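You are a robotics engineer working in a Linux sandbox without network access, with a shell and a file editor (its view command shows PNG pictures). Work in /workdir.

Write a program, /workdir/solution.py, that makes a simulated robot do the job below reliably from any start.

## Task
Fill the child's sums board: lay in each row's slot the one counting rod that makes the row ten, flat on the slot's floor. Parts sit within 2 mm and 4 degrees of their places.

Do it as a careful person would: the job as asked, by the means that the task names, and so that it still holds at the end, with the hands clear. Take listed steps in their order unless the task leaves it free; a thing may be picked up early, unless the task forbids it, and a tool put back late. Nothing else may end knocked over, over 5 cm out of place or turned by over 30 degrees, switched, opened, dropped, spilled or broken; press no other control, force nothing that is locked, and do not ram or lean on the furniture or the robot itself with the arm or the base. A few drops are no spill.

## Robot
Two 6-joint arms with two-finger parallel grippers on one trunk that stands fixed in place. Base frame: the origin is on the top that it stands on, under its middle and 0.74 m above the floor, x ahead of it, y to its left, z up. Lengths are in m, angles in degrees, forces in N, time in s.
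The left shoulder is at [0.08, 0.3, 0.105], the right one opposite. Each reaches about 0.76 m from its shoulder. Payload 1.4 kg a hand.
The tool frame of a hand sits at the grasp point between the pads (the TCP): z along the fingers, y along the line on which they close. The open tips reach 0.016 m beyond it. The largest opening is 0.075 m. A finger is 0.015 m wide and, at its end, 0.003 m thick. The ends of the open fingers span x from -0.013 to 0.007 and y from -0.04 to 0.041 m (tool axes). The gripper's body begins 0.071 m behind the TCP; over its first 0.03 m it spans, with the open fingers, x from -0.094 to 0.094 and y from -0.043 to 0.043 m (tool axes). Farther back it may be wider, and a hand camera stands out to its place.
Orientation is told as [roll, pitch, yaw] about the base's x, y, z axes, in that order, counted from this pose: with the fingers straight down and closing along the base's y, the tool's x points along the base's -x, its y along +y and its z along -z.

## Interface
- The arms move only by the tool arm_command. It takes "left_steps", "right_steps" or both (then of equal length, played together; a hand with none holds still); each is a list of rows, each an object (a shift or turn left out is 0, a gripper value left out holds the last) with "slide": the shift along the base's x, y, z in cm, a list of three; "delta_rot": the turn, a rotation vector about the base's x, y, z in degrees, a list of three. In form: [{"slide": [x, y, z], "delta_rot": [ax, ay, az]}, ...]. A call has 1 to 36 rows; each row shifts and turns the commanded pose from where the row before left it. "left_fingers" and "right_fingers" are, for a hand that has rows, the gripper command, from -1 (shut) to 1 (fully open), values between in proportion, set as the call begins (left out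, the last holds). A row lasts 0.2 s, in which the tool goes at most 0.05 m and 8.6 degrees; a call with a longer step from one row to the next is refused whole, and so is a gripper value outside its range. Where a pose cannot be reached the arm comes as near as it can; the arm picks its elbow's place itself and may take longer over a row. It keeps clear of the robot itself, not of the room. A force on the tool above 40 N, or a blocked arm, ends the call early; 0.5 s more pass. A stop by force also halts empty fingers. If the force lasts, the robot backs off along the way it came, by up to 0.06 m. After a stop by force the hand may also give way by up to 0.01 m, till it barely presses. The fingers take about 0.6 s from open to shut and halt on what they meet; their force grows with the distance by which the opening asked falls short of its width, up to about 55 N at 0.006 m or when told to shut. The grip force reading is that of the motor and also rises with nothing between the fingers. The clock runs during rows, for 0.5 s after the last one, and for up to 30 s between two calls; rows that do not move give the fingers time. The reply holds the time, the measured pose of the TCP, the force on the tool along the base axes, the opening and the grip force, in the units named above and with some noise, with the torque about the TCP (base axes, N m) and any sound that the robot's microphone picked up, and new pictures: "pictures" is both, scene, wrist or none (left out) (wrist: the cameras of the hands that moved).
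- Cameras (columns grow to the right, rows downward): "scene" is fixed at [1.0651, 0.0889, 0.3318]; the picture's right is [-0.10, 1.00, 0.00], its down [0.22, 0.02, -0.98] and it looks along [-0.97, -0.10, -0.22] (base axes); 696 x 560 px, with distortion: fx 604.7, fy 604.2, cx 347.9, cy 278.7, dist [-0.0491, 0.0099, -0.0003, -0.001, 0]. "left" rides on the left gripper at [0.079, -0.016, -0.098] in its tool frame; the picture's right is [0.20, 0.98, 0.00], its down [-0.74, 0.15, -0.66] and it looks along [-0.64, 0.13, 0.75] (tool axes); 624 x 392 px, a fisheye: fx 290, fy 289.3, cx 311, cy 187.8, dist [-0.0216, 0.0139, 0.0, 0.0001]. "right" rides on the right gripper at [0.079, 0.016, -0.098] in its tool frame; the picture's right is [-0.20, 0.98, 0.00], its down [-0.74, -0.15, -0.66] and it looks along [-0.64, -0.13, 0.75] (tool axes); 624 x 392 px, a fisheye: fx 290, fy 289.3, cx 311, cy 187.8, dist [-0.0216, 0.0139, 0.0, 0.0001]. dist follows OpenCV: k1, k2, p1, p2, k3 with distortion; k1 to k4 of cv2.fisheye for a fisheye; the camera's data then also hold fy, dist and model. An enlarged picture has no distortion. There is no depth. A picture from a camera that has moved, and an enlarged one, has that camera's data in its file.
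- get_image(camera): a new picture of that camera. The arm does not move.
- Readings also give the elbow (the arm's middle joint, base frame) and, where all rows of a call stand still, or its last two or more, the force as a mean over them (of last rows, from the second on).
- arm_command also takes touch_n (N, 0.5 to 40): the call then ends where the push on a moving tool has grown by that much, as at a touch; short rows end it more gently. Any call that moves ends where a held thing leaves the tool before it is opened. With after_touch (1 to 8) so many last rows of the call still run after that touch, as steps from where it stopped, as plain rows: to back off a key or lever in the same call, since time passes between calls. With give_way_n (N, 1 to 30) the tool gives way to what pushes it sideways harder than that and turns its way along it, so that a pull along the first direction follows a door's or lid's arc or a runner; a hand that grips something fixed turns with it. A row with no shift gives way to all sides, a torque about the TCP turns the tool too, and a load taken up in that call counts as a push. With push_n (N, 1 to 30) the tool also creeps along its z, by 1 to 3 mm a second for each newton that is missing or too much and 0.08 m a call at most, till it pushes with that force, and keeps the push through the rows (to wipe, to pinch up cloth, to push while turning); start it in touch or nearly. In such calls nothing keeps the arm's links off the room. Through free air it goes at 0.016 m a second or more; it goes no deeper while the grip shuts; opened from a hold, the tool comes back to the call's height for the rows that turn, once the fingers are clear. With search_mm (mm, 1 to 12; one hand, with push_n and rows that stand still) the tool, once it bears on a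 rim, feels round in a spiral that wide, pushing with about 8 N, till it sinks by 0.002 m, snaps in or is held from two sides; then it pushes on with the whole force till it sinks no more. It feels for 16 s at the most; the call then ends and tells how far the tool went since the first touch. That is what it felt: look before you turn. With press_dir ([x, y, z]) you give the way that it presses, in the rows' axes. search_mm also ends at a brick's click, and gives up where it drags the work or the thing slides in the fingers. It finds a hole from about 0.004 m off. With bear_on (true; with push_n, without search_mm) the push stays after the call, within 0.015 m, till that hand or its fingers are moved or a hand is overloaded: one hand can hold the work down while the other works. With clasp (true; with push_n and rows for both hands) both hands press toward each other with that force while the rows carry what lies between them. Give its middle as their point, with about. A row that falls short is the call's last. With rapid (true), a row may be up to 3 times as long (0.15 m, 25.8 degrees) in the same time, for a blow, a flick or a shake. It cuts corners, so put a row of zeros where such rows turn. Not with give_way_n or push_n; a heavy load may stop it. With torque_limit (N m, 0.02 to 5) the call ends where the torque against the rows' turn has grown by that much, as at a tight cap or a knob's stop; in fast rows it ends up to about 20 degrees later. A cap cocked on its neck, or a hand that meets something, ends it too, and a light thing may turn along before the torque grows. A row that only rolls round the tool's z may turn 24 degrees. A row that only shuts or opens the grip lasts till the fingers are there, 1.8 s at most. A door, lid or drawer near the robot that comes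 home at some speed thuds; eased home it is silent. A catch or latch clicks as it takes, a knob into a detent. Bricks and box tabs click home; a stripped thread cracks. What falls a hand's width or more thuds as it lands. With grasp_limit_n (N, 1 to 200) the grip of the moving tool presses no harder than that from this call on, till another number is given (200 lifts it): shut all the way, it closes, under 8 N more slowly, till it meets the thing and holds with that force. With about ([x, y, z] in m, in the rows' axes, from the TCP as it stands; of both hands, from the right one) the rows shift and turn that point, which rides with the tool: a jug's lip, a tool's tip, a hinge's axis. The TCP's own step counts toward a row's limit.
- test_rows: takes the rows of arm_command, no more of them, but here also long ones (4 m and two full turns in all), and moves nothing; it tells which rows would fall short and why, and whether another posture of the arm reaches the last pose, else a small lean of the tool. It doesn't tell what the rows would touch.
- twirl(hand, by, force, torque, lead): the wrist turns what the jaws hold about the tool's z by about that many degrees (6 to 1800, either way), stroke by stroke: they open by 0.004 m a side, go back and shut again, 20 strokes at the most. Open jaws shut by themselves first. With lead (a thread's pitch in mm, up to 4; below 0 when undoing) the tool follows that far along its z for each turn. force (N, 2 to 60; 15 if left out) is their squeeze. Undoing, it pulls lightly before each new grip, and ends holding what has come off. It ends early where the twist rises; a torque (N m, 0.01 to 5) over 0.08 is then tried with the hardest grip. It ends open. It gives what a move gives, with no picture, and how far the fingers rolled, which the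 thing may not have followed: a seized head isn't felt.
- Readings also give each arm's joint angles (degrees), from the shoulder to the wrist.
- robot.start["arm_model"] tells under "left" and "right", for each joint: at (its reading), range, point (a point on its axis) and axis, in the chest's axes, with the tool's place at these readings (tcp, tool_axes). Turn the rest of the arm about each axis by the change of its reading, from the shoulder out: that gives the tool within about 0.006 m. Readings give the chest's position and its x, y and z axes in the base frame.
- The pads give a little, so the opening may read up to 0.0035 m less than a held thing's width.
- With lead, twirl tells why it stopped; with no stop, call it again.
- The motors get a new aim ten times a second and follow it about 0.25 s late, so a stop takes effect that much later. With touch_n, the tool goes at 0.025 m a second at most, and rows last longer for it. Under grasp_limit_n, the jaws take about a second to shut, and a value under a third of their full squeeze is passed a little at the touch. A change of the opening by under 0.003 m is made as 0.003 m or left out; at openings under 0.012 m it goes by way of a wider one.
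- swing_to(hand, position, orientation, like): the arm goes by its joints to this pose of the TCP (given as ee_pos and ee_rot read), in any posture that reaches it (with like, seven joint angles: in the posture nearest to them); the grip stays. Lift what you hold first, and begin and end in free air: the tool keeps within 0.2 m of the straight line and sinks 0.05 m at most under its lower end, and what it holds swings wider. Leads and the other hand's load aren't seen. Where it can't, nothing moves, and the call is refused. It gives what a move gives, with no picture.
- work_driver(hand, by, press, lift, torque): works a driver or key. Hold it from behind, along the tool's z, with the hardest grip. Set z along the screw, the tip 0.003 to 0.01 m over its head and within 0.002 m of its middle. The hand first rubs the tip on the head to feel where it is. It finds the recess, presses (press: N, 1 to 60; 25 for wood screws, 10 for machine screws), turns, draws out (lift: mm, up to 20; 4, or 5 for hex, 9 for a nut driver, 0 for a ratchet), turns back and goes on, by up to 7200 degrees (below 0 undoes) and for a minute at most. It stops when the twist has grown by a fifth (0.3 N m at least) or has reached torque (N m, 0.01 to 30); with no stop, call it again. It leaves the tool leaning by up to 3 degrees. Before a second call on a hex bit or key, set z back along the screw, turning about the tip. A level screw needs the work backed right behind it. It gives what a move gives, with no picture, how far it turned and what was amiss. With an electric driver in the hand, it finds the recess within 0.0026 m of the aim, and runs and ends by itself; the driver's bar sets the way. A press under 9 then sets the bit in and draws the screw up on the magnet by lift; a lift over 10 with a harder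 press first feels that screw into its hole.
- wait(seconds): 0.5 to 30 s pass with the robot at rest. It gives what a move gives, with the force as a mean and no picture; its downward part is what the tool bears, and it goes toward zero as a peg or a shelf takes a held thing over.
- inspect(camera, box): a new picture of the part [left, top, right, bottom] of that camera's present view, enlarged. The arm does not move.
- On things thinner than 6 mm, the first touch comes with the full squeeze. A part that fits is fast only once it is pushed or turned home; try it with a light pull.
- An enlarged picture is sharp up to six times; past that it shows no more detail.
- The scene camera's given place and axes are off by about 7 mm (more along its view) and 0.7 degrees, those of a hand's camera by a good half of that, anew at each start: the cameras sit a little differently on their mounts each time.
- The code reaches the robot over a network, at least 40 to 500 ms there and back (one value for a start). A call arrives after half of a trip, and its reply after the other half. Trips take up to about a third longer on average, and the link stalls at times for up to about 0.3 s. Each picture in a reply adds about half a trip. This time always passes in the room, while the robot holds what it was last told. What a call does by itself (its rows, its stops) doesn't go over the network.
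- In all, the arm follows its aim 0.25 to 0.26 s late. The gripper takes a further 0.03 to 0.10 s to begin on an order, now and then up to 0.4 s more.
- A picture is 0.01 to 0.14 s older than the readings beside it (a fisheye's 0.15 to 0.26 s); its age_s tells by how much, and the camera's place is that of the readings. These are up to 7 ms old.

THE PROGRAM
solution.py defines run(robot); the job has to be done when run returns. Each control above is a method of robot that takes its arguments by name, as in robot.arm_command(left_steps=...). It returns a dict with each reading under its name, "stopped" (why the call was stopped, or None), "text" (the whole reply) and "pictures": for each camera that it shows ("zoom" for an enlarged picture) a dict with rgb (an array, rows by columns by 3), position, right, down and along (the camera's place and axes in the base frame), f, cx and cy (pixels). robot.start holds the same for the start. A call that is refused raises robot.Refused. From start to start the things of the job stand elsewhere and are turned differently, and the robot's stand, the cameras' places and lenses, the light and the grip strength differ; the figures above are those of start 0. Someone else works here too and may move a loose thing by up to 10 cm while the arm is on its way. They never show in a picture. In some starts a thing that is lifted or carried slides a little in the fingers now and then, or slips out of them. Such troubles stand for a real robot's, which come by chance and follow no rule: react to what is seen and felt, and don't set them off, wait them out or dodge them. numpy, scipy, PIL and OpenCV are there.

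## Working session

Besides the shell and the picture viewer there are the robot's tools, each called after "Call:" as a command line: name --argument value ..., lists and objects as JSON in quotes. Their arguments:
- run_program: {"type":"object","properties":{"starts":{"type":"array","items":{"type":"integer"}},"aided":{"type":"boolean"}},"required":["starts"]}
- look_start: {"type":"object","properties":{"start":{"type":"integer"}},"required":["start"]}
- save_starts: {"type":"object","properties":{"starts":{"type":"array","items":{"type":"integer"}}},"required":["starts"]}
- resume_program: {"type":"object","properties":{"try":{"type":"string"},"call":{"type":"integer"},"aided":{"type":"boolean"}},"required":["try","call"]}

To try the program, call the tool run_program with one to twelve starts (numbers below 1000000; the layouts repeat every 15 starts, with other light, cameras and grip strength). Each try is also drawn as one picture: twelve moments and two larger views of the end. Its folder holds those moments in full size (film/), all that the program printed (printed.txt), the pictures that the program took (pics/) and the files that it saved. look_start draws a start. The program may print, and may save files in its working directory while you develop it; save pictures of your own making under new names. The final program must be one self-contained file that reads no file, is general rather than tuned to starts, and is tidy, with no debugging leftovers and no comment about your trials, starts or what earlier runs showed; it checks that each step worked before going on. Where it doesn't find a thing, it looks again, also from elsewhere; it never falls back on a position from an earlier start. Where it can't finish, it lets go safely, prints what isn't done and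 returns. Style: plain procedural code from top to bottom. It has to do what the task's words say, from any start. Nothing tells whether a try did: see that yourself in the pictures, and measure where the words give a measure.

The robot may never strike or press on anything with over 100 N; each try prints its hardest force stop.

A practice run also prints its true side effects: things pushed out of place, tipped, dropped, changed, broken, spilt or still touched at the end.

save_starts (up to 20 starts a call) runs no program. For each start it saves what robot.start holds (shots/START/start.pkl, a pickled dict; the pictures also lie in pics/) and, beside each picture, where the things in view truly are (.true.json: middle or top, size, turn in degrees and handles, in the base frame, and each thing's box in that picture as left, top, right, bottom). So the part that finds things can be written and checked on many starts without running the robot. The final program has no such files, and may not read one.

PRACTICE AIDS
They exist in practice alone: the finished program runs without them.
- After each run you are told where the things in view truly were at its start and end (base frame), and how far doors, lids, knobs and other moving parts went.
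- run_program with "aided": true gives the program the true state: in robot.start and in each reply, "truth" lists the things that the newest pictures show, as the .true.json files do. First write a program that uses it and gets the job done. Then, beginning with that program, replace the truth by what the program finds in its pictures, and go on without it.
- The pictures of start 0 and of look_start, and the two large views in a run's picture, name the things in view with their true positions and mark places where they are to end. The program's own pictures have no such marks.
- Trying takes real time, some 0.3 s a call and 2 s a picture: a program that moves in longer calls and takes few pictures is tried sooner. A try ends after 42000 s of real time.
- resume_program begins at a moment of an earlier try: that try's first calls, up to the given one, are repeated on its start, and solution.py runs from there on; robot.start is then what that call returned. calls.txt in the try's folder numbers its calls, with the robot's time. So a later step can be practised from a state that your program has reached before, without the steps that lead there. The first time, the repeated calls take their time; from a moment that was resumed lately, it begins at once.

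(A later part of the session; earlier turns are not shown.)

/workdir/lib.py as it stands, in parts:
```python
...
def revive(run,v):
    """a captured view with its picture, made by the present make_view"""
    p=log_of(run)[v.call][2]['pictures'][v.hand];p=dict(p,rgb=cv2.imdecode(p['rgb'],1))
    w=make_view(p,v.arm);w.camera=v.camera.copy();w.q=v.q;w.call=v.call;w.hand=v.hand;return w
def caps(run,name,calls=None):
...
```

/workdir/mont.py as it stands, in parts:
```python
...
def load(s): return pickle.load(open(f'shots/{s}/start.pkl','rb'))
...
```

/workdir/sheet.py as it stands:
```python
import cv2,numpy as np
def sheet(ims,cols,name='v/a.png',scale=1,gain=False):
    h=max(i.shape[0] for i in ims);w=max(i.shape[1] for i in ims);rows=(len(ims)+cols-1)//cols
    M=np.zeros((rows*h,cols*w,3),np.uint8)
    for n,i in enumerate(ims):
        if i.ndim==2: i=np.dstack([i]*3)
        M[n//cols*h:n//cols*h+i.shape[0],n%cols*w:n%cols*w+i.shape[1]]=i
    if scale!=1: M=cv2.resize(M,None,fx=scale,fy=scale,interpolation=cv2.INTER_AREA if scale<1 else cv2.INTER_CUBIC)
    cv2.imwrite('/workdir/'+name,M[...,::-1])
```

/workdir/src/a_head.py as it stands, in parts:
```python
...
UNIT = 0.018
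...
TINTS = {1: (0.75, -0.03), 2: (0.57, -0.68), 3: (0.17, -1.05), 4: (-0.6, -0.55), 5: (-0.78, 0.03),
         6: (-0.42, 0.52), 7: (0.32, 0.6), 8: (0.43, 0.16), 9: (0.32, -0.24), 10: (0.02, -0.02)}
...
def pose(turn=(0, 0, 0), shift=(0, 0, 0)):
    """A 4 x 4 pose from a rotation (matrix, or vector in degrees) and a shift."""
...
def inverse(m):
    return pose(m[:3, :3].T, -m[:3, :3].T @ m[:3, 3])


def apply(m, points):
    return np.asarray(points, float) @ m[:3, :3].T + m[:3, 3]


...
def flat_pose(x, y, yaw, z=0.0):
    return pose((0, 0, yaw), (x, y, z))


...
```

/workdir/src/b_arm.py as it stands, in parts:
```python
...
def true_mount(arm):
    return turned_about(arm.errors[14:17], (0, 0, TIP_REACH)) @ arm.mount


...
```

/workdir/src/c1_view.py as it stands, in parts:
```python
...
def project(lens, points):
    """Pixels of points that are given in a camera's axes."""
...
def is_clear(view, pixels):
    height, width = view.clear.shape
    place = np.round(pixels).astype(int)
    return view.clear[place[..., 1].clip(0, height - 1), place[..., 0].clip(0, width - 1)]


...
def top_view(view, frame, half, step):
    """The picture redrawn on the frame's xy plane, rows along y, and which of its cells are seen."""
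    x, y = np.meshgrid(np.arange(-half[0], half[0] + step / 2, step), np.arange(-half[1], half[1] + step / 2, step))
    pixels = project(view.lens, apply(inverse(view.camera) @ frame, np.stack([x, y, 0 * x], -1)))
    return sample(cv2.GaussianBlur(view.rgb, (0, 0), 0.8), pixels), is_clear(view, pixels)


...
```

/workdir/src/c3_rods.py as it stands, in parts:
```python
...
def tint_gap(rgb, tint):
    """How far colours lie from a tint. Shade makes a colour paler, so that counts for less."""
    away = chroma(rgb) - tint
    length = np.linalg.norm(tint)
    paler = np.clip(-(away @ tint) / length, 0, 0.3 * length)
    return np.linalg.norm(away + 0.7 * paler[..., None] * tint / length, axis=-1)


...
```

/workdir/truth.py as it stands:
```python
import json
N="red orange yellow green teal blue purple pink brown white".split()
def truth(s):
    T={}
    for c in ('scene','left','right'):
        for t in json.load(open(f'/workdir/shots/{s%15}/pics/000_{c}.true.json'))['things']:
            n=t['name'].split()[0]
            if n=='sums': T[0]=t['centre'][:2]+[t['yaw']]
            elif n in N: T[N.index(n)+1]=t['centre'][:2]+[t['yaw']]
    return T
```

```bash
cd /workdir && cat src/e_find.py src/f_job.py
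```

```text
# ---------------------------------------------------------------- looking round

def view_from(arm, reply):
    """The hand camera's view after a move, which is fetched anew where the move brought none."""
    if arm.name not in reply["pictures"]:
        reply = arm.robot.get_image(camera=arm.name)
    if len(arm.finger_fits) < 5 and arm.opening > FULL_OPENING - 0.001:
        fit_fingers(arm, reply["pictures"][arm.name])
    return make_view(reply["pictures"][arm.name], arm)


def look_from(job, arm, q):
    park(job, but=arm)
    return view_from(arm, travel(job, arm, q, opening=FULL_OPENING, picture=True))


def find_board(job):
    """Look over the table with both hands and calibrate them on the board. Returns the views."""
    views, sightings = [], []
    for turns, stretch, least_score in (((0, 30, 60), 0, 500), ((45, 15, -15), 25, 250)):
        for arm, turn in product(job.arms, turns):
            views.append(look_from(job, arm, LOOK + (turn, stretch, -stretch, 0, 0, 0)))
            sightings.append((views[-1], see_board(job, views[-1], None, True)))
        sightings = sorted((s for s in sightings if s[1]), key=lambda s: -s[1].score)
        if sightings and sightings[0][1].score > least_score:
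            forget_board(job, sightings[0][1].pose)
            for view, fit in sightings:
                calibrate(job, view, fit)
            break
    for view in views:
        view.camera = true_tool(view.arm, view.q) @ true_mount(view.arm)
    return views


def sees(view, places):
    """Which places a view shows near enough to tell a rod."""
    local = apply(inverse(view.camera), places)
    pixels = project(view.lens, local)
    inside = [is_clear(view, pixels + step) for step in ((-15, -15), (15, -15), (0, 15))]
    return np.all(inside, axis=0) & (np.linalg.norm(local, axis=1) < 0.38)


def lookouts(job):
    """Postures for searching the table that keep the hand within the job's own part of it."""
    found = []
    for arm, turn, (stretch, roll) in product(job.arms, range(-75, 76, 15), ((0, 0), (25, 0), (0, -80), (0, 80))):
        q = LOOK + (turn, stretch, -stretch, 0, 0, roll)
        limit = max(0, outreach(job, true_tool(arm, LOOK)) + 0.005)
        on_the_way = [outreach(job, true_tool(arm, q * (1, 1, 1, 1, 1, share))) for share in (0.5, 1)]
        if max(on_the_way) < limit and robot_room(job, arm, q) > 0.01:
            found.append((arm, q))
    return found


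def find_rods(job, sizes, views=(), near=None):
    """Search the table until these rods are found, first where nothing has been looked at yet.
    A rod that has been lost `near` a pose may also lie on the board or on another rod."""
    cells = apply(job.board, list(product(np.arange(-0.42, 0.43, 0.03), np.arange(-0.18, 0.25, 0.03), [UNIT / 2])))
    middle, spread = (job.board, 0.4) if near is None else (near, 0.14)
    interest = np.exp(-(np.linalg.norm(cells - middle[:3, 3], axis=1) / spread) ** 2)
    options, ranks = lookouts(job), dict.fromkeys(sizes, (False, 0))

    def gain(option):
        arm, q = option
        view = Record(**{**vars(arm.open_view), "camera": true_tool(arm, q) @ arm.mount})
        return interest[sees(view, cells)].sum() / (1 + np.abs(q - arm.q).max() / 400)

    for _ in range(14):
        for view, size in product(views, sizes):
            fit = see_loose_rod(job, view, size, near is not None)
            if fit:
                was_empty = any(k == size and not far_apart(place, fit.pose, 180) for k, place in job.empty_places)
                rank = (fit.share > 0.65 and not was_empty, fit.score * (0.3 if was_empty else 1))
                if rank > ranks[size]:
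                    job.rods[size], ranks[size] = fit.pose, rank
        if all(sure for sure, _ in ranks.values()) or not options:
            return
        for view in views:
            interest[sees(view, cells)] *= 0.1
        arm, q = options.pop(int(np.argmax([gain(option) for option in options])))
        views = [look_from(job, arm, q)]
        board_in(job, views[0], False)


def side_looks(job, size):
    """Arms and postures that show a slot from across the rows, the handiest first."""
    found = []
    for arm, yaw in product(job.arms, (90, 65, 115, -90, -65, -115)):
        tool = slot_pose(job.board, size) @ flat_pose(0, 0, yaw, 0.07) @ pose(FINGERS_DOWN)
        q = within_reach(arm, tool)
        if q is not None and robot_room(job, arm, q) > 0.015:
            lean = np.linalg.norm(turn_of(inverse(tool) @ true_tool(arm, q)))
            found.append((lean + abs(wrap(yaw - 90, 180)) / 3 + np.abs(q - arm.q).max() / 20, len(found), arm, q))
    return [(arm, q) for _, _, arm, q in sorted(found)]


def inspect_slots(job, sizes):
    """Look at these rods from across the rows, where a raised end shows best. Those that are not
    seen on their slots' floors count as loose again."""
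    unsure = set(sizes)
    for attempt, size in product(range(3), NAMES):
        for arm, q in side_looks(job, size)[attempt:attempt + 1] if size in unsure else ():
            view = look_from(job, arm, q)
            board = board_in(job, view, True)
            for other in sorted(unsure) if board is not None else ():
                _, across, up = apply(inverse(slot_pose(board, other)), view.camera[:3, 3])
                if 0.3 < abs(across) / up < 1.5 and is_seated(job, view, board, other):
                    unsure.remove(other)
    for size in unsure:
        job.done.remove(size)
        job.rods[size] = slot_pose(job.board, size)


# ---------------------------------------------------------------- taking a rod

def holds_rod(arm):
    return UNIT - 0.0045 < arm.opening < UNIT + 0.003


def squared(held):
    """A rod's pose in the tool's frame once the pads have centred and squared it."""
    pitch = np.degrees(np.arctan2(held[2, 0], held[0, 0]))
    return pose((0, -pitch, 0), (held[0, 3], 0, held[2, 3])) @ pose(FINGERS_DOWN)


def see_held_rod(view, size, held):
    """The rod's pose in the tool's frame as this picture shows it, else as it was. It is also
    sought where it would be had it slid."""
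    tool = view.camera @ inverse(true_mount(view.arm))
    fits = []
    for x, z in product((0, -0.005, 0.005, -0.01, 0.01), (0, -0.005)):
        guess = tool @ held @ pose(shift=(x, 0, z))
        fit = fit_rod(view, size, guess, [0.3, 1.0, 0.3, 0.005, 0.0003, 0.0015], held=tool @ held)
        if fit:
            slid = np.linalg.norm((fit.pose - tool @ held)[:3, 3]) > 0.002
            fits.append((fit.end_score * (0.75 if slid else 1), -len(fits), fit.pose))
    return inverse(tool) @ max(fits)[2] if fits else held


def rise(arm, height=HOVER, opening=None, picture=False):
    target = raised(true_tool(arm, arm.q), height)
    q = within_reach(arm, target, q=arm.q)
    return glide(arm, target if q is None else true_tool(arm, q), 0.012, opening, picture)


def others_moved(job, view, size):
    """Bring the board and the other loose rods up to date, and tell whether any rod has moved."""
    board_in(job, view, False)
    moved = False
    for other in sorted(set(job.rods) - {size}):
        fit = see_loose_rod(job, view, other, False)
        if fit and fit.share > 0.8 and fit.ends == 2 and far_apart(fit.pose, job.rods[other], 180):
            job.rods[other], moved = fit.pose, True
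    return moved


def follow_rod(job, view, size):
    """Bring the rod's pose up to date. Returns whether it lies about where it was taken to be."""
    before, fit = job.rods[size], see_loose_rod(job, view, size)
    if fit is None:
        job.lost[size] = job.rods.pop(size)
        job.empty_places.append((size, before))
        return False
    job.rods[size] = turned_like(fit.pose, before, size)
    return not far_apart(before, job.rods[size])


def reach_down(job, size, choice):
    """Bring the open fingers down round the rod, step by step with a picture after each."""
    arm, tips = choice.arm, (0, 0, TIP_REACH)
    for back, leeway in ((0.022, 0), (0, 1), (0, 1.2), (0, 1.5)):
        q = within_reach(arm, job.rods[size] @ choice.taking @ pose(shift=(0, 0, -back)), 30 if back else 6, arm.q, 3)
        reply = None if q is None else glide(arm, true_tool(arm, q), 0.008 if back else 0.005, picture=True)
        if reply is None or reply["stopped"] or not follow_rod(job, view_from(arm, reply), size):
            return False
        miss = np.abs(apply(inverse(job.rods[size]) @ true_tool(arm, arm.q), tips) - apply(choice.taking, tips))
        if np.all(miss < leeway * np.array([0.004, 0.004, 0.0018])):
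            return True
        if not back and miss.max() > 0.007:
            return False
    return False


def take_rod(job, size):
    """Pick a rod up. Returns the grip that was chosen, with the rod's pose in the hand; or None."""
    choice = choose_grip(job, size)
    if choice is None:
        return None
    arm = choice.arm
    reply = travel(job, arm, choice.hover, opening=choice.opening, picture=True)
    if not reply["stopped"]:
        view = view_from(arm, reply)
        moved = others_moved(job, view, size)
        if (not follow_rod(job, view, size) or moved) and size in job.rods:
            return None
    if not reply["stopped"] and size in job.rods and reach_down(job, size, choice):
        held = inverse(true_tool(arm, arm.q)) @ job.rods[size] @ pose((0, 0, choice.turn))
        set_fingers(arm, 0)
        if holds_rod(arm):
            choice.source = job.rods.pop(size) @ pose((0, 0, choice.turn))
            choice.held = see_held_rod(view_from(arm, rise(arm, picture=True)), size, squared(held))
            return choice
    job.failed_grips.append((size, arm.name, choice.turn, choice.pitch))
    set_fingers(arm, choice.opening)
    rise(arm)
    return None


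# ---------------------------------------------------------------- laying it down

def carry(job, size, choice, place):
    """Take the held rod through the air to a pose. Returns the reply, or None where that failed."""
    arm = choice.arm
    q = within_reach(arm, place @ inverse(choice.held))
    if q is None or not holds_rod(arm):
        return None
    reply = travel(job, arm, q, with_load(size, choice.held), picture=True)
    return None if reply["stopped"] else reply


def line_up(job, size, choice):
    """Bring the rod's low corner just over its slot, checking rod and board in each picture.
    Returns the board's pose as seen from there, or None."""
    arm, way, planned = choice.arm, choice.way, job.board
    reply = carry(job, size, choice, tipped_pose(planned, size, way, (*AIM[:2], 30)))
    for attempt in range(6):
        if reply is None or reply["stopped"] or not holds_rod(arm):
            return None
        view = view_from(arm, reply)
        choice.held = see_held_rod(view, size, choice.held)
        board = board_in(job, view, True, {size: true_tool(arm, arm.q) @ choice.held})
        if board is None or far_apart(planned, job.board):
            return None
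        aim = tipped_pose(board, size, way, AIM)
        miss = six_numbers(inverse(aim) @ true_tool(arm, arm.q) @ choice.held)
        if np.all(np.abs(miss) < AIM_TOLERANCE * max(1, attempt / 3)):
            return board
        if within_reach(arm, aim @ inverse(choice.held), 0, arm.q, 2) is None:
            return None
        reply = glide(arm, aim @ inverse(choice.held), 0.005, picture=True)
    return None


def put_in(job, size, choice, board, effort):
    """Work the rod into its slot, and tell whether both its ends have gone down into it."""
    arm = choice.arm
    stations = insertion_stations(board, size, choice.way, choice.held, effort)
    if any(within_reach(arm, target, 0, arm.q, 2) is None for target, _, _ in stations):
        return False
    reply = bear(arm, stations)
    job.doubt[34:, 34:] += np.diag(np.square(BOARD_SLIDE))
    if reply["stopped"] or not holds_rod(arm):
        return False
    rod = inverse(slot_pose(board, size)) @ true_tool(arm, arm.q) @ choice.held
    if apply(rod, np.outer((-1, 1), (size * UNIT / 2, 0, 0)))[:, 2].max() < 0.003:
        return True
    view = view_from(arm, reply)
    board = board_in(job, view, False, {size: slot_pose(board, size)})
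    return board is not None and is_seated(job, view, board, size)


def let_go(arm):
    """Open the fingers no wider than the gaps between rods allow, and draw the hand up."""
    set_fingers(arm, TIGHT_OPENING)
    rise(arm, 0.03)
    return view_from(arm, rise(arm, 0.03, PICK_OPENING, picture=True))


def lay_rod(job, size, choice):
    """Lay the held rod in its slot and check it there. Returns whether it has left the hand so."""
    arm = choice.arm
    for effort in (1.0, 1.0, 1.15, 1.3):
        board = line_up(job, size, choice)
        if board is not None and put_in(job, size, choice, board, effort):
            view = let_go(arm)
            job.done.add(size)
            board = board_in(job, view, True)
            if board is None or not is_seated(job, view, board, size):
                inspect_slots(job, [size])
            return True
        if holds_rod(arm):
            rise(arm, 0.03)
    return False


def set_down(job, size, choice):
    """Put the held rod on a free spot of the table, else back where it lay, to take it anew.
    Where it has slipped out of the fingers, note where to look for it."""
    arm = choice.arm
    if holds_rod(arm):
        spots, ways = free_spots(job, size), laying_ways(job, size)
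        for spot in (choose_spot(job, size, arm, inverse(choice.held), spots, ways), choice.source):
            reply = None if spot is None else carry(job, size, choice, raised(spot, HOVER))
            if reply and holds_rod(arm):
                choice.held = see_held_rod(view_from(arm, reply), size, choice.held)
                q = within_reach(arm, raised(spot, -0.002) @ inverse(choice.held), q=arm.q, margin=2)
                if q is not None:
                    glide(arm, true_tool(arm, q), 0.006)
                    break
    if holds_rod(arm):
        height = apply(true_tool(arm, arm.q) @ choice.held, rod_axis(size))[:, 2].min() - UNIT / 2
        if height > 0.004:
            rise(arm, -height)
    job.rods[size] = true_tool(arm, arm.q) @ choice.held
    follow_rod(job, let_go(arm), size)


# ---------------------------------------------------------------- the job

def next_rod(job, tries):
    """The size of the rod to work on next, or None: first what lies on the board or may lie there,
    then from the longest to the shortest, with stubborn ones put off."""
    def rank(size):
        out_of_the_way = size in job.rods and gap_beside(known_boxes(job)[:1], size, job.rods[size]) > UNIT / 2
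        return tries[size] // 4, out_of_the_way, -size

    return min((size for size in NAMES if size not in job.done and tries[size] < MOST_TRIES), key=rank, default=None)


def work_on(job, size):
    """One try at getting a rod into its slot."""
    if size not in job.rods:
        find_rods(job, [size], near=job.lost.get(size, job.board))
    choice = take_rod(job, size) if size in job.rods else None
    if choice is None or (choice.way and lay_rod(job, size, choice)):
        return
    stuck = choice.way and holds_rod(choice.arm)
    set_down(job, size, choice)
    if stuck:
        job.failed_grips.append((size, choice.arm.name, choice.turn, choice.pitch))
        find_board(job)


def run(robot):
    job = make_job(robot)
    views = find_board(job)
    if job.board is not None:
        find_rods(job, list(NAMES), views)
        tries = dict.fromkeys(NAMES, 0)
        while size := next_rod(job, tries):
            tries[size] += 1
            work_on(job, size)
            if next_rod(job, tries) is None:
                inspect_slots(job, job.done)
    park(job)
    missing = [f"the {name} rod in row {10 - size}" for size, name in NAMES.items() if size not in job.done]
    if job.board is None:
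        print("Not done: the sums board was not found.")
    elif missing:
        print("Not done:", ", ".join(missing) + ".")
    else:
        print("All ten rods were seen lying in their slots.")
```

```bash
cd /workdir && cat lib.py replay.py t_n2.py x_debug.py && cat t_l1.py t_h3.py && ls caps runs
```

```text
import glob,pickle,time,sys
from truth import truth
from sheet import sheet
exec(''.join(open(f).read() for f in sorted(glob.glob('/workdir/src/*.py'))))
np.set_printoptions(precision=2,suppress=True,linewidth=200)
def start_of(s):
    return Record(start=pickle.load(open(f'/workdir/shots/{s}/start.pkl','rb')))
def outline(im,view,M,half,col=(255,0,255),k=1):
    import itertools
    C=np.array(list(itertools.product((-1,1),repeat=3)))
    for i in range(8):
        for j in range(i):
            if abs(C[i]-C[j]).sum()==2:
                P=np.linspace(C[i],C[j],12)*half
                cv2.polylines(im,[np.round(((project(view.lens,apply(inverse(view.camera)@M,P))+.5)*k-.5)*8).astype(np.int32)],False,col,1,cv2.LINE_AA,3)
def u8(v): return np.clip(v.rgb*110/np.median(v.rgb[v.clear]),0,255).astype(np.uint8)
_LOGS={}
def log_of(run):
    if run not in _LOGS: _LOGS[run]=pickle.load(open(f'/workdir/runs/{run}/log.pkl','rb'))
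    return _LOGS[run]
def revive(run,v):
    """a captured view with its picture, made by the present make_view"""
    p=log_of(run)[v.call][2]['pictures'][v.hand];p=dict(p,rgb=cv2.imdecode(p['rgb'],1))
    w=make_view(p,v.arm);w.camera=v.camera.copy();w.q=v.q;w.call=v.call;w.hand=v.hand;return w
def caps(run,name,calls=None):
    for n,c,a,r,by in pickle.load(open(f'/workdir/caps/{run}.pkl','rb')):
        if n==name and (calls is None or c in calls):
            job=next((x for x in a if hasattr(x,'arms')),None)
            if job:
                for i,arm in enumerate(job.arms): arm.errors=job.state[17*i:17*i+17]
                for x in a:
                    if hasattr(x,'hand'): x.live=job.arms[x.hand=='right']
            yield c,a,r,by
def mm(m): return (six_numbers(m)*[1,1,1,1e3,1e3,1e3]).round(1)
import pickle,glob,cv2,numpy as np,copy,sys
def unpack(r):
    r=dict(r);r['pictures']={k:dict(p,rgb=cv2.imdecode(p['rgb'],1)) for k,p in r['pictures'].items()};return r
class Stop(BaseException): pass
class Fake:
    class Refused(Exception): pass
    def __init__(s,L,upto): s.L=L;s.i=0;s.start=unpack(L[0][2]);s.upto=upto
    def __getattr__(s,n):
        def f(**k):
            s.i+=1
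            if s.i>=len(s.L) or s.i>s.upto: raise Stop
            if s.L[s.i][0]!=n: print('DIVERGED',s.i,n,s.L[s.i][0]);raise Stop
            if s.L[s.i][2] is None: raise s.Refused('x')
            return unpack(s.L[s.i][2])
        return f
def replay(d,names=(),upto=1e9):
    """captured calls [(name,call,args before,result,caller)] of the run's own solution; pictures are left out (see cap())"""
    d=sorted(glob.glob(f'/workdir/runs/{d}'))[-1];G={'_OFFLINE':1};exec(open(d+'/solution.py').read(),G);C=[]
    L=pickle.load(open(d+'/log.pkl','rb'))
    mv=G['make_view']
    def make_view(p,arm=None):
        v=mv(p,arm);v.call=len(G['_LOG'])-1;v.hand=arm and arm.name;return v
    G['make_view']=make_view
    def snap(x):
        R=G['Record']
        if isinstance(x,R): return R(**{k:(None if k in('robot','open_view','rgb','clear','lens') else snap(v)) for k,v in vars(x).items()})
        if isinstance(x,(list,tuple)): return type(x)(snap(v) for v in x)
        if isinstance(x,dict): return {k:snap(v) for k,v in x.items()}
        return copy.copy(x) if isinstance(x,(np.ndarray,set)) else x
    def wrapf(n):
        f=G[n]
        def g(*a,**k):
            b=snap(a);fr=sys._getframe(1)
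            while fr.f_code.co_name=='g': fr=fr.f_back
            r=f(*a,**k);C.append((n,len(G['_LOG'])-1,b,snap(r),fr.f_code.co_name));return r
        G[n]=g
    for n in names: wrapf(n)
    try: G['run'](Fake(L,upto))
    except Stop: pass
    return G,C,L
ALL='see_loose_rod,see_held_rod,board_in,is_seated,calibrate,follow_rod'
if __name__=='__main__':
    for r in sys.argv[1:]:
        G,C,L=replay(r,ALL.split(','));pickle.dump(C,open(f'/workdir/caps/{r}.pkl','wb'));print(r,len(C))
from lib import *
DARK_NUMERALS=(2,3,8,10)
RUNS=('013_start3','013_start4','013_start5','013_start6','013_start7','013_start8','012_start2','012_start14')
def numeral(view,size,rod,reach):
    step=.0005
    rgb,seen=top_view(view,rod@pose(shift=(0,0,UNIT/2)),(reach+.008,.005),step)
    ink=-np.log(rgb.max(-1)+8) if size in DARK_NUMERALS else np.log(rgb.min(-1)+8)
    ink=ndimage.gaussian_filter(ink,1)
    strokes=(ink-ndimage.grey_opening(ink,size=(1,15))).mean(0)
    strokes=np.maximum(strokes-np.median(strokes),0) if size>1 else strokes
    xs=np.arange(len(strokes))*step-reach-.008
    total=ndimage.gaussian_filter1d(strokes,5)*(np.abs(xs)<=reach)
    i=np.argmax(total);near=np.abs(xs-xs[i])<.0065
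    rest=np.where(np.abs(xs-xs[i])>.012,total,0).max()
    return (xs*strokes)[near].sum()/strokes[near].sum(),total[i],rest
if __name__=='__main__':
 for run in RUNS:
  out=[];ref=None
  for c,a,r,by in caps(run,'see_held_rod'):
    v,k,held=a
    if by=='take_rod': ref=held;out.append(f'\n  {k}:')
    if c>300 and run.endswith('t3'): break
    v=revive(run,v);tool=v.camera@inverse(true_mount(v.arm))
    s,t,rest=numeral(v,k,tool@ref,.02);out.append(f'{s*1e3:.1f}({t*100:.0f}/{rest*100:.0f})')
  print(run,' '.join(out))


# ---- development logging
import pickle as _pk, traceback as _tb, sys as _sys, time as _tm
_LOG, _TXT = [], []
def _note(*a):
    _TXT.append(' '.join(str(np.round(x, 1).tolist()) if isinstance(x, (np.ndarray, float)) else str(x) for x in a))
def _mm(m): return six_numbers(m) * [1, 1, 1, 1e3, 1e3, 1e3]
def _pack(r):
    r = dict(r); r['pictures'] = {k: dict(p, rgb=cv2.imencode('.png', p['rgb'])[1]) for k, p in r.get('pictures', {}).items()}
    return r
def _n(): return '#%d' % (len(_LOG) - 1)
class _Spy:
    def __init__(s, robot): s._r = robot; s.start = robot.start; s.Refused = robot.Refused; _LOG.append(('start', {}, _pack(robot.start)))
    def __getattr__(s, n):
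        def f(**k):
            try: r = getattr(s._r, n)(**k)
            except s.Refused as e:
                _note('  !! REFUSED', n, str(e)[:200]); _LOG.append((n, k, None)); raise
            _LOG.append((n, k, _pack(r)))
            if r.get('stopped') or 'short' in r['text']: _note('  ?? ' if n == 'test_rows' else '  !!', _n(), n, r.get('stopped'), [l[-130:] for l in r['text'].split('\n') if 'short' in l][:1])
            if r.get('sound') or r.get('sounds'): _note('  !! sound', _n(), r.get('sound') or r.get('sounds'))
            return r
        return f
def _watch(name, show):
    f = globals()[name]
    def g(*a, **k):
        r = f(*a, **k)
        fr = _sys._getframe(1)
        while fr.f_code.co_name == 'g': fr = fr.f_back
        try: show(r, dict(fr.f_locals, _fn=fr.f_code.co_name), *a, **k)
        except Exception as e: _note('watch', name, repr(e))
        return r
    globals()[name] = g
_J, _F = [], [None]
_watch('make_job', lambda r, L, *a: _J.append(r))
_watch('fit_rod', lambda r, L, *a, **k: _F.__setitem__(0, r))
_watch('find_board', lambda r, L, job: _note('board', _n(), len(r), None if job.board is None else job.state[34:] * [1e3, 1e3, 1]))
_watch('find_rods', lambda r, L, job, sizes, *a, **k: _note('find', _n(), sizes, 'missing', [s for s in sizes if s not in job.rods], 'fingers', [len(a.finger_fits) for a in job.arms]))
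_watch('choose_grip', lambda c, L, job, size: _note('ROD', size, _n(), 't', round(_LOG[-1][2].get('t', 0)) if _LOG[-1][2] else '', c and (c.arm.name, round(float(c.cost), 1), 'turn', c.turn, 'pitch', c.pitch, 'roll', c.roll, 'reach', round(c.reach * 1e3), 'open', round(float(c.opening) * 1e3), c.way and (c.way.turn, c.way.side))))
_watch('take_rod', lambda c, L, job, size: _note(' took' if c else ' !! NOT TAKEN', size, _n(), c and (round(c.arm.opening * 1e3, 1), _mm(grip_pose(size, c.pitch, c.reach) @ c.held).round(1).tolist())))
_watch('see_held_rod', lambda r, L, view, size, held: (r is held or np.abs(_mm(inverse(held) @ r)).max() > 1.2) and _note('  held', _n(), 'UNSEEN' if r is held else _mm(inverse(held) @ r)))
_watch('board_in', lambda r, L, job, view, needed, *a: needed and r is None and _note('  !! NO BOARD', _n(), L['_fn']))
_watch('follow_rod', lambda r, L, job, view, size: r or _note('  !! follow', _n(), size, 'moved' if size in job.rods else 'UNSEEN', L['_fn']))
_watch('others_moved', lambda r, L, *a: r and _note('  !! others moved', _n()))
_watch('reach_down', lambda r, L, *a: r or _note('  !! reach_down failed', _n()))
_watch('is_seated', lambda r, L, job, view, board, size: (not r or L['_fn'] != 'inspect_slots') and _note('  seated' if r else '  !! NOT SEATED', size, _n(), L['_fn'], _F[0] and (round(float(_F[0].share), 2), _F[0].ends, _mm(inverse(slot_pose(board, size)) @ _F[0].pose).round(1).tolist())))
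_watch('inspect_slots', lambda r, L, job, sizes: _note('inspected', _n(), 'not done', sorted(set(NAMES) - job.done)))
_watch('line_up', lambda r, L, *a: r is None and _note('  !! line_up failed', _n()))
_watch('put_in', lambda r, L, *a: r or _note('  !! put_in failed', _n()))
_watch('set_down', lambda r, L, job, size, c: _note('  !! set_down', size, _n(), size in job.rods))
def _true(rep, size, c):
    T = {t['name'].split()[0]: t for t in rep.get('truth', [])}
    if NAMES[size] not in T or 'sums' not in T or not rep['pictures']: return ()
    t, b = T[NAMES[size]], T['sums']
    p = apply(inverse(slot_pose(flat_pose(*b['centre'][:2], b['yaw']), size) @ pose((0, 0, c.way.turn))), t['centre']) * (1e3, c.way.side * 1e3, 1e3)
    return 'TRUE', p.round().astype(int), round(t['foot_top_z'][0] * 1e3 - 16), round(t['foot_top_z'][1] * 1e3 - 34), t['tilt']
def _corner(L):
    c, size, arm = L['choice'], L['size'], L['choice'].arm
    m = inverse(tipped_pose(L['board'], size, c.way, (0, 0, 0), 0, 0)) @ true_tool(arm, arm.q) @ c.held
    side = c.way.side; k = rod_half(size) * (1, side, -1); f = k * (-1, 1, 1); t = turn_of(m)
    rep = _LOG[-1][2]
    return 'near', (apply(m, k) - k) * (1e3, side * 1e3, 1e3), 'far', ((apply(m, f) - f) * (1e3, side * 1e3, 1e3))[1:], 'rp', np.array([-side * t[0], t[1]]), *_true(rep, size, c)
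_watch('glide', lambda r, L, arm, *a, **k: L['_fn'] == 'line_up' and _note('  glide', _n(), *_corner(L)))
_watch('bear', lambda r, L, *a, **k: _note('  bear', _n(), *_corner(L)))
_run = run
def run(robot):
    try: _run(_Spy(robot))
    except Exception: _note(_tb.format_exc()); print('CRASH', _tb.format_exc()[-600:])
    _note('END', _n(), 't', _LOG[-1][2] and _LOG[-1][2].get('t'), 'cpu', _tm.process_time())
    if '_OFFLINE' not in globals():
        _pk.dump(_LOG, open('log.pkl', 'wb')); open('notes.txt', 'w').write('\n'.join(_TXT) + '\n')
        print(sum('!!' in l for l in _TXT), 'events')
from lib import *
import lib
from t_r3 import dbg,ims
def explain(run,c,size=None,show=True):
  for c,a,r,by in caps(run,'see_loose_rod',[c]):
    job,v,k=a[:3]
    if (size and k!=size) or (not size and by!='follow_rod'): continue
    v=revive(run,v);fr=lib.fit_rod;tr=[]
    def s(view,size,guess,spread,boxes=(),*x,**kw):
        f=fr(view,size,guess,spread,boxes,*x,**kw);tr.append((guess,spread,boxes,x,f));return f
    lib.fit_rod=s;out=see_loose_rod(job,v,k,*a[3:]);lib.fit_rod=fr
    e=job.rods.get(k,np.eye(4))
    print(run,c,k,by,'old',r and mm(inverse(e)@turned_like(r.pose,e,k)),'new',out and mm(inverse(e)@turned_like(out.pose,e,k)),len(tr))
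    for g,sp,b,x,f in tr:
        if not x or f: print('   ','lean' if x else 'flat',mm(inverse(e)@turned_like(g,e,k)),f and (mm(inverse(e)@turned_like(f.pose,e,k)),round(f.share,2),f.ends,round(f.score),has_colour(v,k,f,b)))
    g,sp,b,x,f=tr[0]
    im=dbg(v,k,g,sp,boxes=b,z=2)[1];outline(im,v,e,rod_half(k),k=2);ims.append(im[:700,350:900])
if __name__=='__main__':
  for x in sys.argv[1:]:
    run,cs=x.split(':')
    for c in cs.split(','): explain(run,int(c))
  sheet(ims,4,scale=.9)
from lib import *
ims=[]
for x in sys.argv[1:]:
  run,cs=x.split(':');cs=[int(c) for c in cs.split(',')]
  for c,a,r,by in caps(run,'see_held_rod',range(cs[0],cs[-1]+1)):
    v,k,held=a;v=revive(run,v);tool=v.camera@inverse(true_mount(v.arm))
    im=cv2.resize(u8(v),None,fx=1.5,fy=1.5,interpolation=cv2.INTER_CUBIC);outline(im,v,tool@r,rod_half(k),k=1.5);im=im[:520,330:630].copy();cv2.putText(im,'#%d'%c,(5,20),0,.6,(255,255,0),2);ims.append(im)
sheet(ims,6)
caps:
012_start14.pkl
012_start2.pkl
013_start3.pkl
013_start4.pkl
013_start5.pkl
013_start6.pkl
013_start7.pkl
013_start8.pkl

runs:
002_start11
003_start0
004_start0
005_start14
005_start2
005_start20
005_start27
005_start8
005_start9
007_start0
008_start0
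008_start1
009_start0
010_start0
011_start0
012_start14
012_start2
013_start3
013_start4
013_start5
013_start6
013_start7
013_start8
```

```bash
cd /workdir && cat > t_n3.py <<'E'
from lib import *
ims=[]
for run in ('013_start4','013_start5','013_start8'):
  seen={}
  for c,a,r,by in caps(run,'see_held_rod'):
    v,k,held=a
    if k in seen: continue
    seen[k]=1
    v=revive(run,v);tool=v.camera@inverse(true_mount(v.arm))
    rgb,s=top_view(v,tool@held@pose(shift=(0,0,UNIT/2)),(.02,.011),.0005)
    im=np.clip(rgb*130/np.median(v.rgb[v.clear]),0,255).astype(np.uint8);im[~s,2]//=2
    ims.append(cv2.resize(im,None,fx=3,fy=3,interpolation=cv2.INTER_CUBIC))
sheet(ims,5)
E
python t_n3.py
```

```text
(no output)
```

View /workdir/v/a.png

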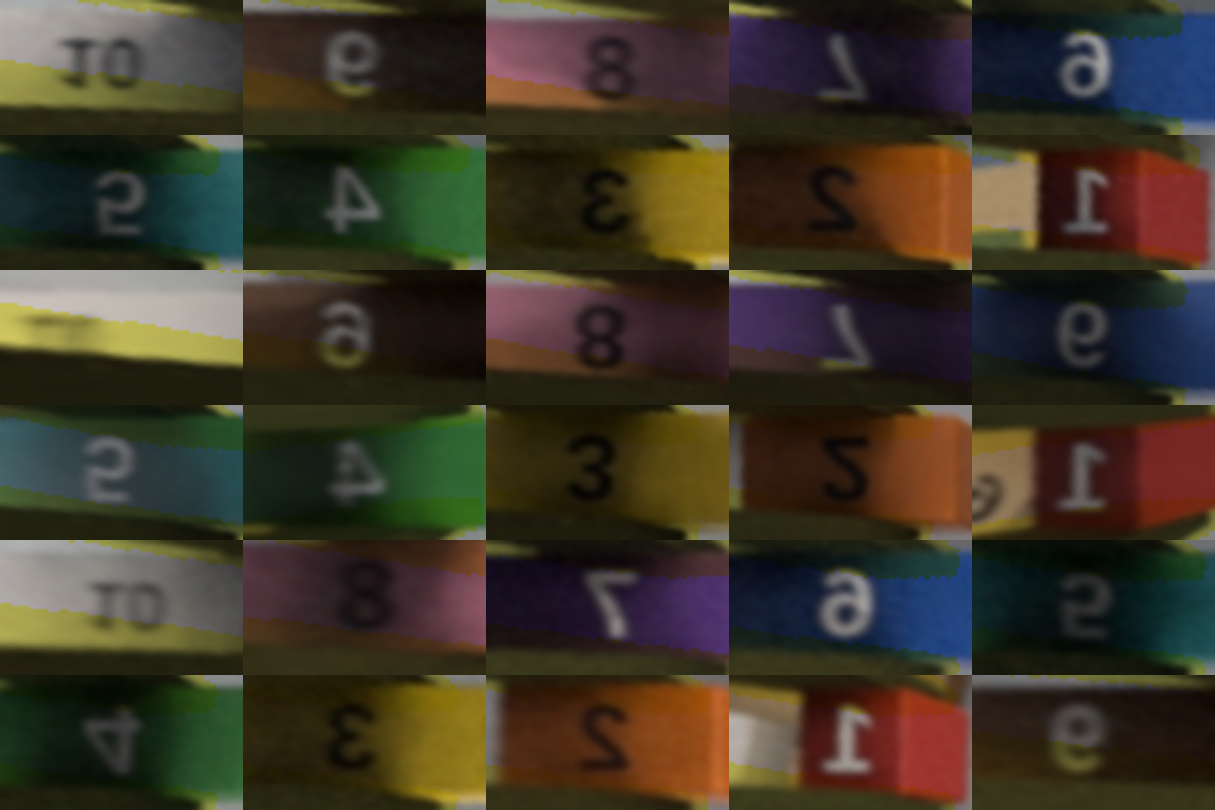

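```bash
cd /workdir && cat truth.py && cat > t_n4.py <<'E'
from lib import *
RUNS=('013_start4','013_start5','013_start6','013_start7','013_start8','012_start2','012_start14')
DARK_NUMERALS=(2,3,8,10)
def numeral(view,size,rod,reach,W=19):
    step=.0005
    rgb,seen=top_view(view,rod@pose(shift=(0,0,UNIT/2)),(reach+.01,.005),step)
    ink=-np.log(rgb.max(-1)+8) if size in DARK_NUMERALS else np.log(rgb.min(-1)+8)
    ink=ndimage.gaussian_filter(ink,1)
    strokes=(ink-ndimage.grey_opening(ink,size=(1,W))).mean(0)
    own=(seen&(tint_gap(rgb,np.array(TINTS[size]))<.35)).mean(0)>.2
    own=ndimage.binary_erosion(ndimage.binary_closing(own,np.ones(25)),np.ones(9))
    strokes=np.maximum(strokes-np.median(strokes),0)*own
    xs=np.arange(len(strokes))*step-reach-.01
    total=ndimage.gaussian_filter1d(strokes,7)
    i=np.argmax(total);near=np.abs(xs-xs[i])<.008
    rest=np.where(np.abs(xs-xs[i])>.014,total,0).max()
    return (xs*strokes)[near].sum()/(strokes[near].sum()+1e-9),total[i],rest
if __name__=='__main__':
  R=[]
  for run in RUNS:
    T=truth(int(run.split('start')[1]))
    for c,a,r,by in caps(run,'see_loose_rod'):
        job,v,k=a[:3]
        if r is None or k==1: continue
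        v=revive(run,v)
        t=flat_pose(*T[k][:3],UNIT/2);d=apply(inverse(r.pose),t[:3,3])
        dist=np.linalg.norm(v.camera[:3,3]-r.pose[:3,3])
        mid=is_clear(v,project(v.lens,apply(inverse(v.camera)@r.pose,[(0,0,.009)])))[0]
        R.append((run,c,k,by,dist,d,mid,[numeral(v,k,r.pose,k*UNIT/2,W) for W in (15,21,29)]))
  pickle.dump(R,open('n4.pkl','wb'))
E
time python t_n4.py && python - <<'E'
import pickle,numpy as np
R=pickle.load(open('/workdir/n4.pkl','rb'))
print(len(R))
for w in range(3):
  print('W',w)
  for lo,hi in((0,.16),(.16,.22),(.22,.3),(.3,.4),(.4,1)):
    S=[r for r in R if lo<=r[4]<hi and r[6] and abs(r[5][1])<.012]
    if not S: continue
    A=np.array([r[7][w] for r in S]);ok=(A[:,1]>.025)&(A[:,1]>2*A[:,2])
    print(' ',lo,hi,len(S),'found',ok.sum(),'centred',(ok&(abs(A[:,0])<.003)).sum(),'sd',(A[ok&(abs(A[:,0])<.003),0].std()*1e3).round(2),'strength pct',np.percentile(A[:,1],[5,25,50]).round(3),'rest',np.percentile(A[:,2],[50,95]).round(3))
for r in R:
    s,t,rest=r[7][1]
    if t>.025 and t>2*rest and abs(s)>.003: print(r[:4],round(r[4],2),(r[5]*1e3).round(),r[6],round(s*1e3,1),round(t,3),round(rest,3))
E
```

```text
import json
N="red orange yellow green teal blue purple pink brown white".split()
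def truth(s):
    T={}
    for c in ('scene','left','right'):
        for t in json.load(open(f'/workdir/shots/{s%15}/pics/000_{c}.true.json'))['things']:
            n=t['name'].split()[0]
            if n=='sums': T[0]=t['centre'][:2]+[t['yaw']]
            elif n in N: T[N.index(n)+1]=t['centre'][:2]+[t['yaw']]
    return T
630
W 0
  0 0.16 79 found 79 centred 77 sd 0.78 strength pct [0.126 0.186 0.23 ] rest [0.012 0.037]
  0.16 0.22 136 found 131 centred 131 sd 0.67 strength pct [0.072 0.145 0.181] rest [0.009 0.034]
  0.22 0.3 37 found 37 centred 37 sd 0.83 strength pct [0.05  0.099 0.114] rest [0.005 0.022]
  0.3 0.4 122 found 112 centred 112 sd 0.7 strength pct [0.024 0.051 0.093] rest [0.005 0.018]
  0.4 1 95 found 63 centred 63 sd 0.7 strength pct [0.005 0.017 0.045] rest [0.004 0.017]
W 1
  0 0.16 79 found 79 centred 77 sd 0.73 strength pct [0.197 0.259 0.37 ] rest [0.017 0.073]
  0.16 0.22 136 found 132 centred 132 sd 0.63 strength pct [0.086 0.244 0.313] rest [0.012 0.047]
  0.22 0.3 37 found 37 centred 37 sd 0.73 strength pct [0.111 0.202 0.272] rest [0.007 0.027]
  0.3 0.4 122 found 118 centred 118 sd 0.66 strength pct [0.038 0.085 0.179] rest [0.006 0.024]
  0.4 1 95 found 77 centred 76 sd 0.72 strength pct [0.014 0.038 0.091] rest [0.006 0.027]
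W 2
  0 0.16 79 found 79 centred 77 sd 0.74 strength pct [0.185 0.285 0.389] rest [0.021 0.124]
  0.16 0.22 136 found 130 centred 130 sd 0.58 strength pct [0.132 0.254 0.337] rest [0.017 0.095]
  0.22 0.3 37 found 37 centred 37 sd 0.68 strength pct [0.161 0.223 0.417] rest [0.007 0.03 ]
  0.3 0.4 122 found 120 centred 119 sd 0.53 strength pct [0.094 0.125 0.219] rest [0.007 0.034]
  0.4 1 95 found 87 centred 84 sd 0.76 strength pct [0.023 0.069 0.141] rest [0.008 0.041]
('013_start4', 8, 6, 'find_rods') 0.8 [4. 2. 0.] True 10.9 0.026 0.005
('013_start4', 173, 9, 'follow_rod') 0.21 [249. 163. -44.] True -4.0 0.255 0.005
('013_start5', 8, 5, 'find_rods') 0.29 [ 1. -0.  0.] False 6.1 0.041 0.001
('013_start8', 34, 9, 'follow_rod') 0.22 [-82.  26.   1.] True -69.2 0.43 0.019
('013_start8', 92, 8, 'follow_rod') 0.19 [11. 17. -1.] True -3.3 0.234 0.002
('013_start8', 94, 8, 'follow_rod') 0.19 [ 7. 20. -0.] True -4.2 0.224 0.004
('013_start8', 95, 8, 'follow_rod') 0.18 [ 5. 19. -1.] True -4.3 0.234 0.005
('013_start8', 96, 8, 'follow_rod') 0.16 [ 5. 20. -1.] True -3.9 0.208 0.008
('012_start2', 15, 10, 'follow_rod') 0.16 [ 3. -1. -2.] True 4.9 0.119 0.016
('012_start2', 16, 10, 'follow_rod') 0.16 [ 3. -2. -1.] True 4.8 0.106 0.017
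('012_start14', 12, 10, 'follow_rod') 0.22 [ 30. -63.   1.] False 90.1 0.099 0.002
('012_start14', 172, 5, 'find_rods') 0.3 [ 2. -8.  0.] False 18.9 0.036 0.007
real	0m18.093s
user	0m15.347s
sys	0m1.846s
```

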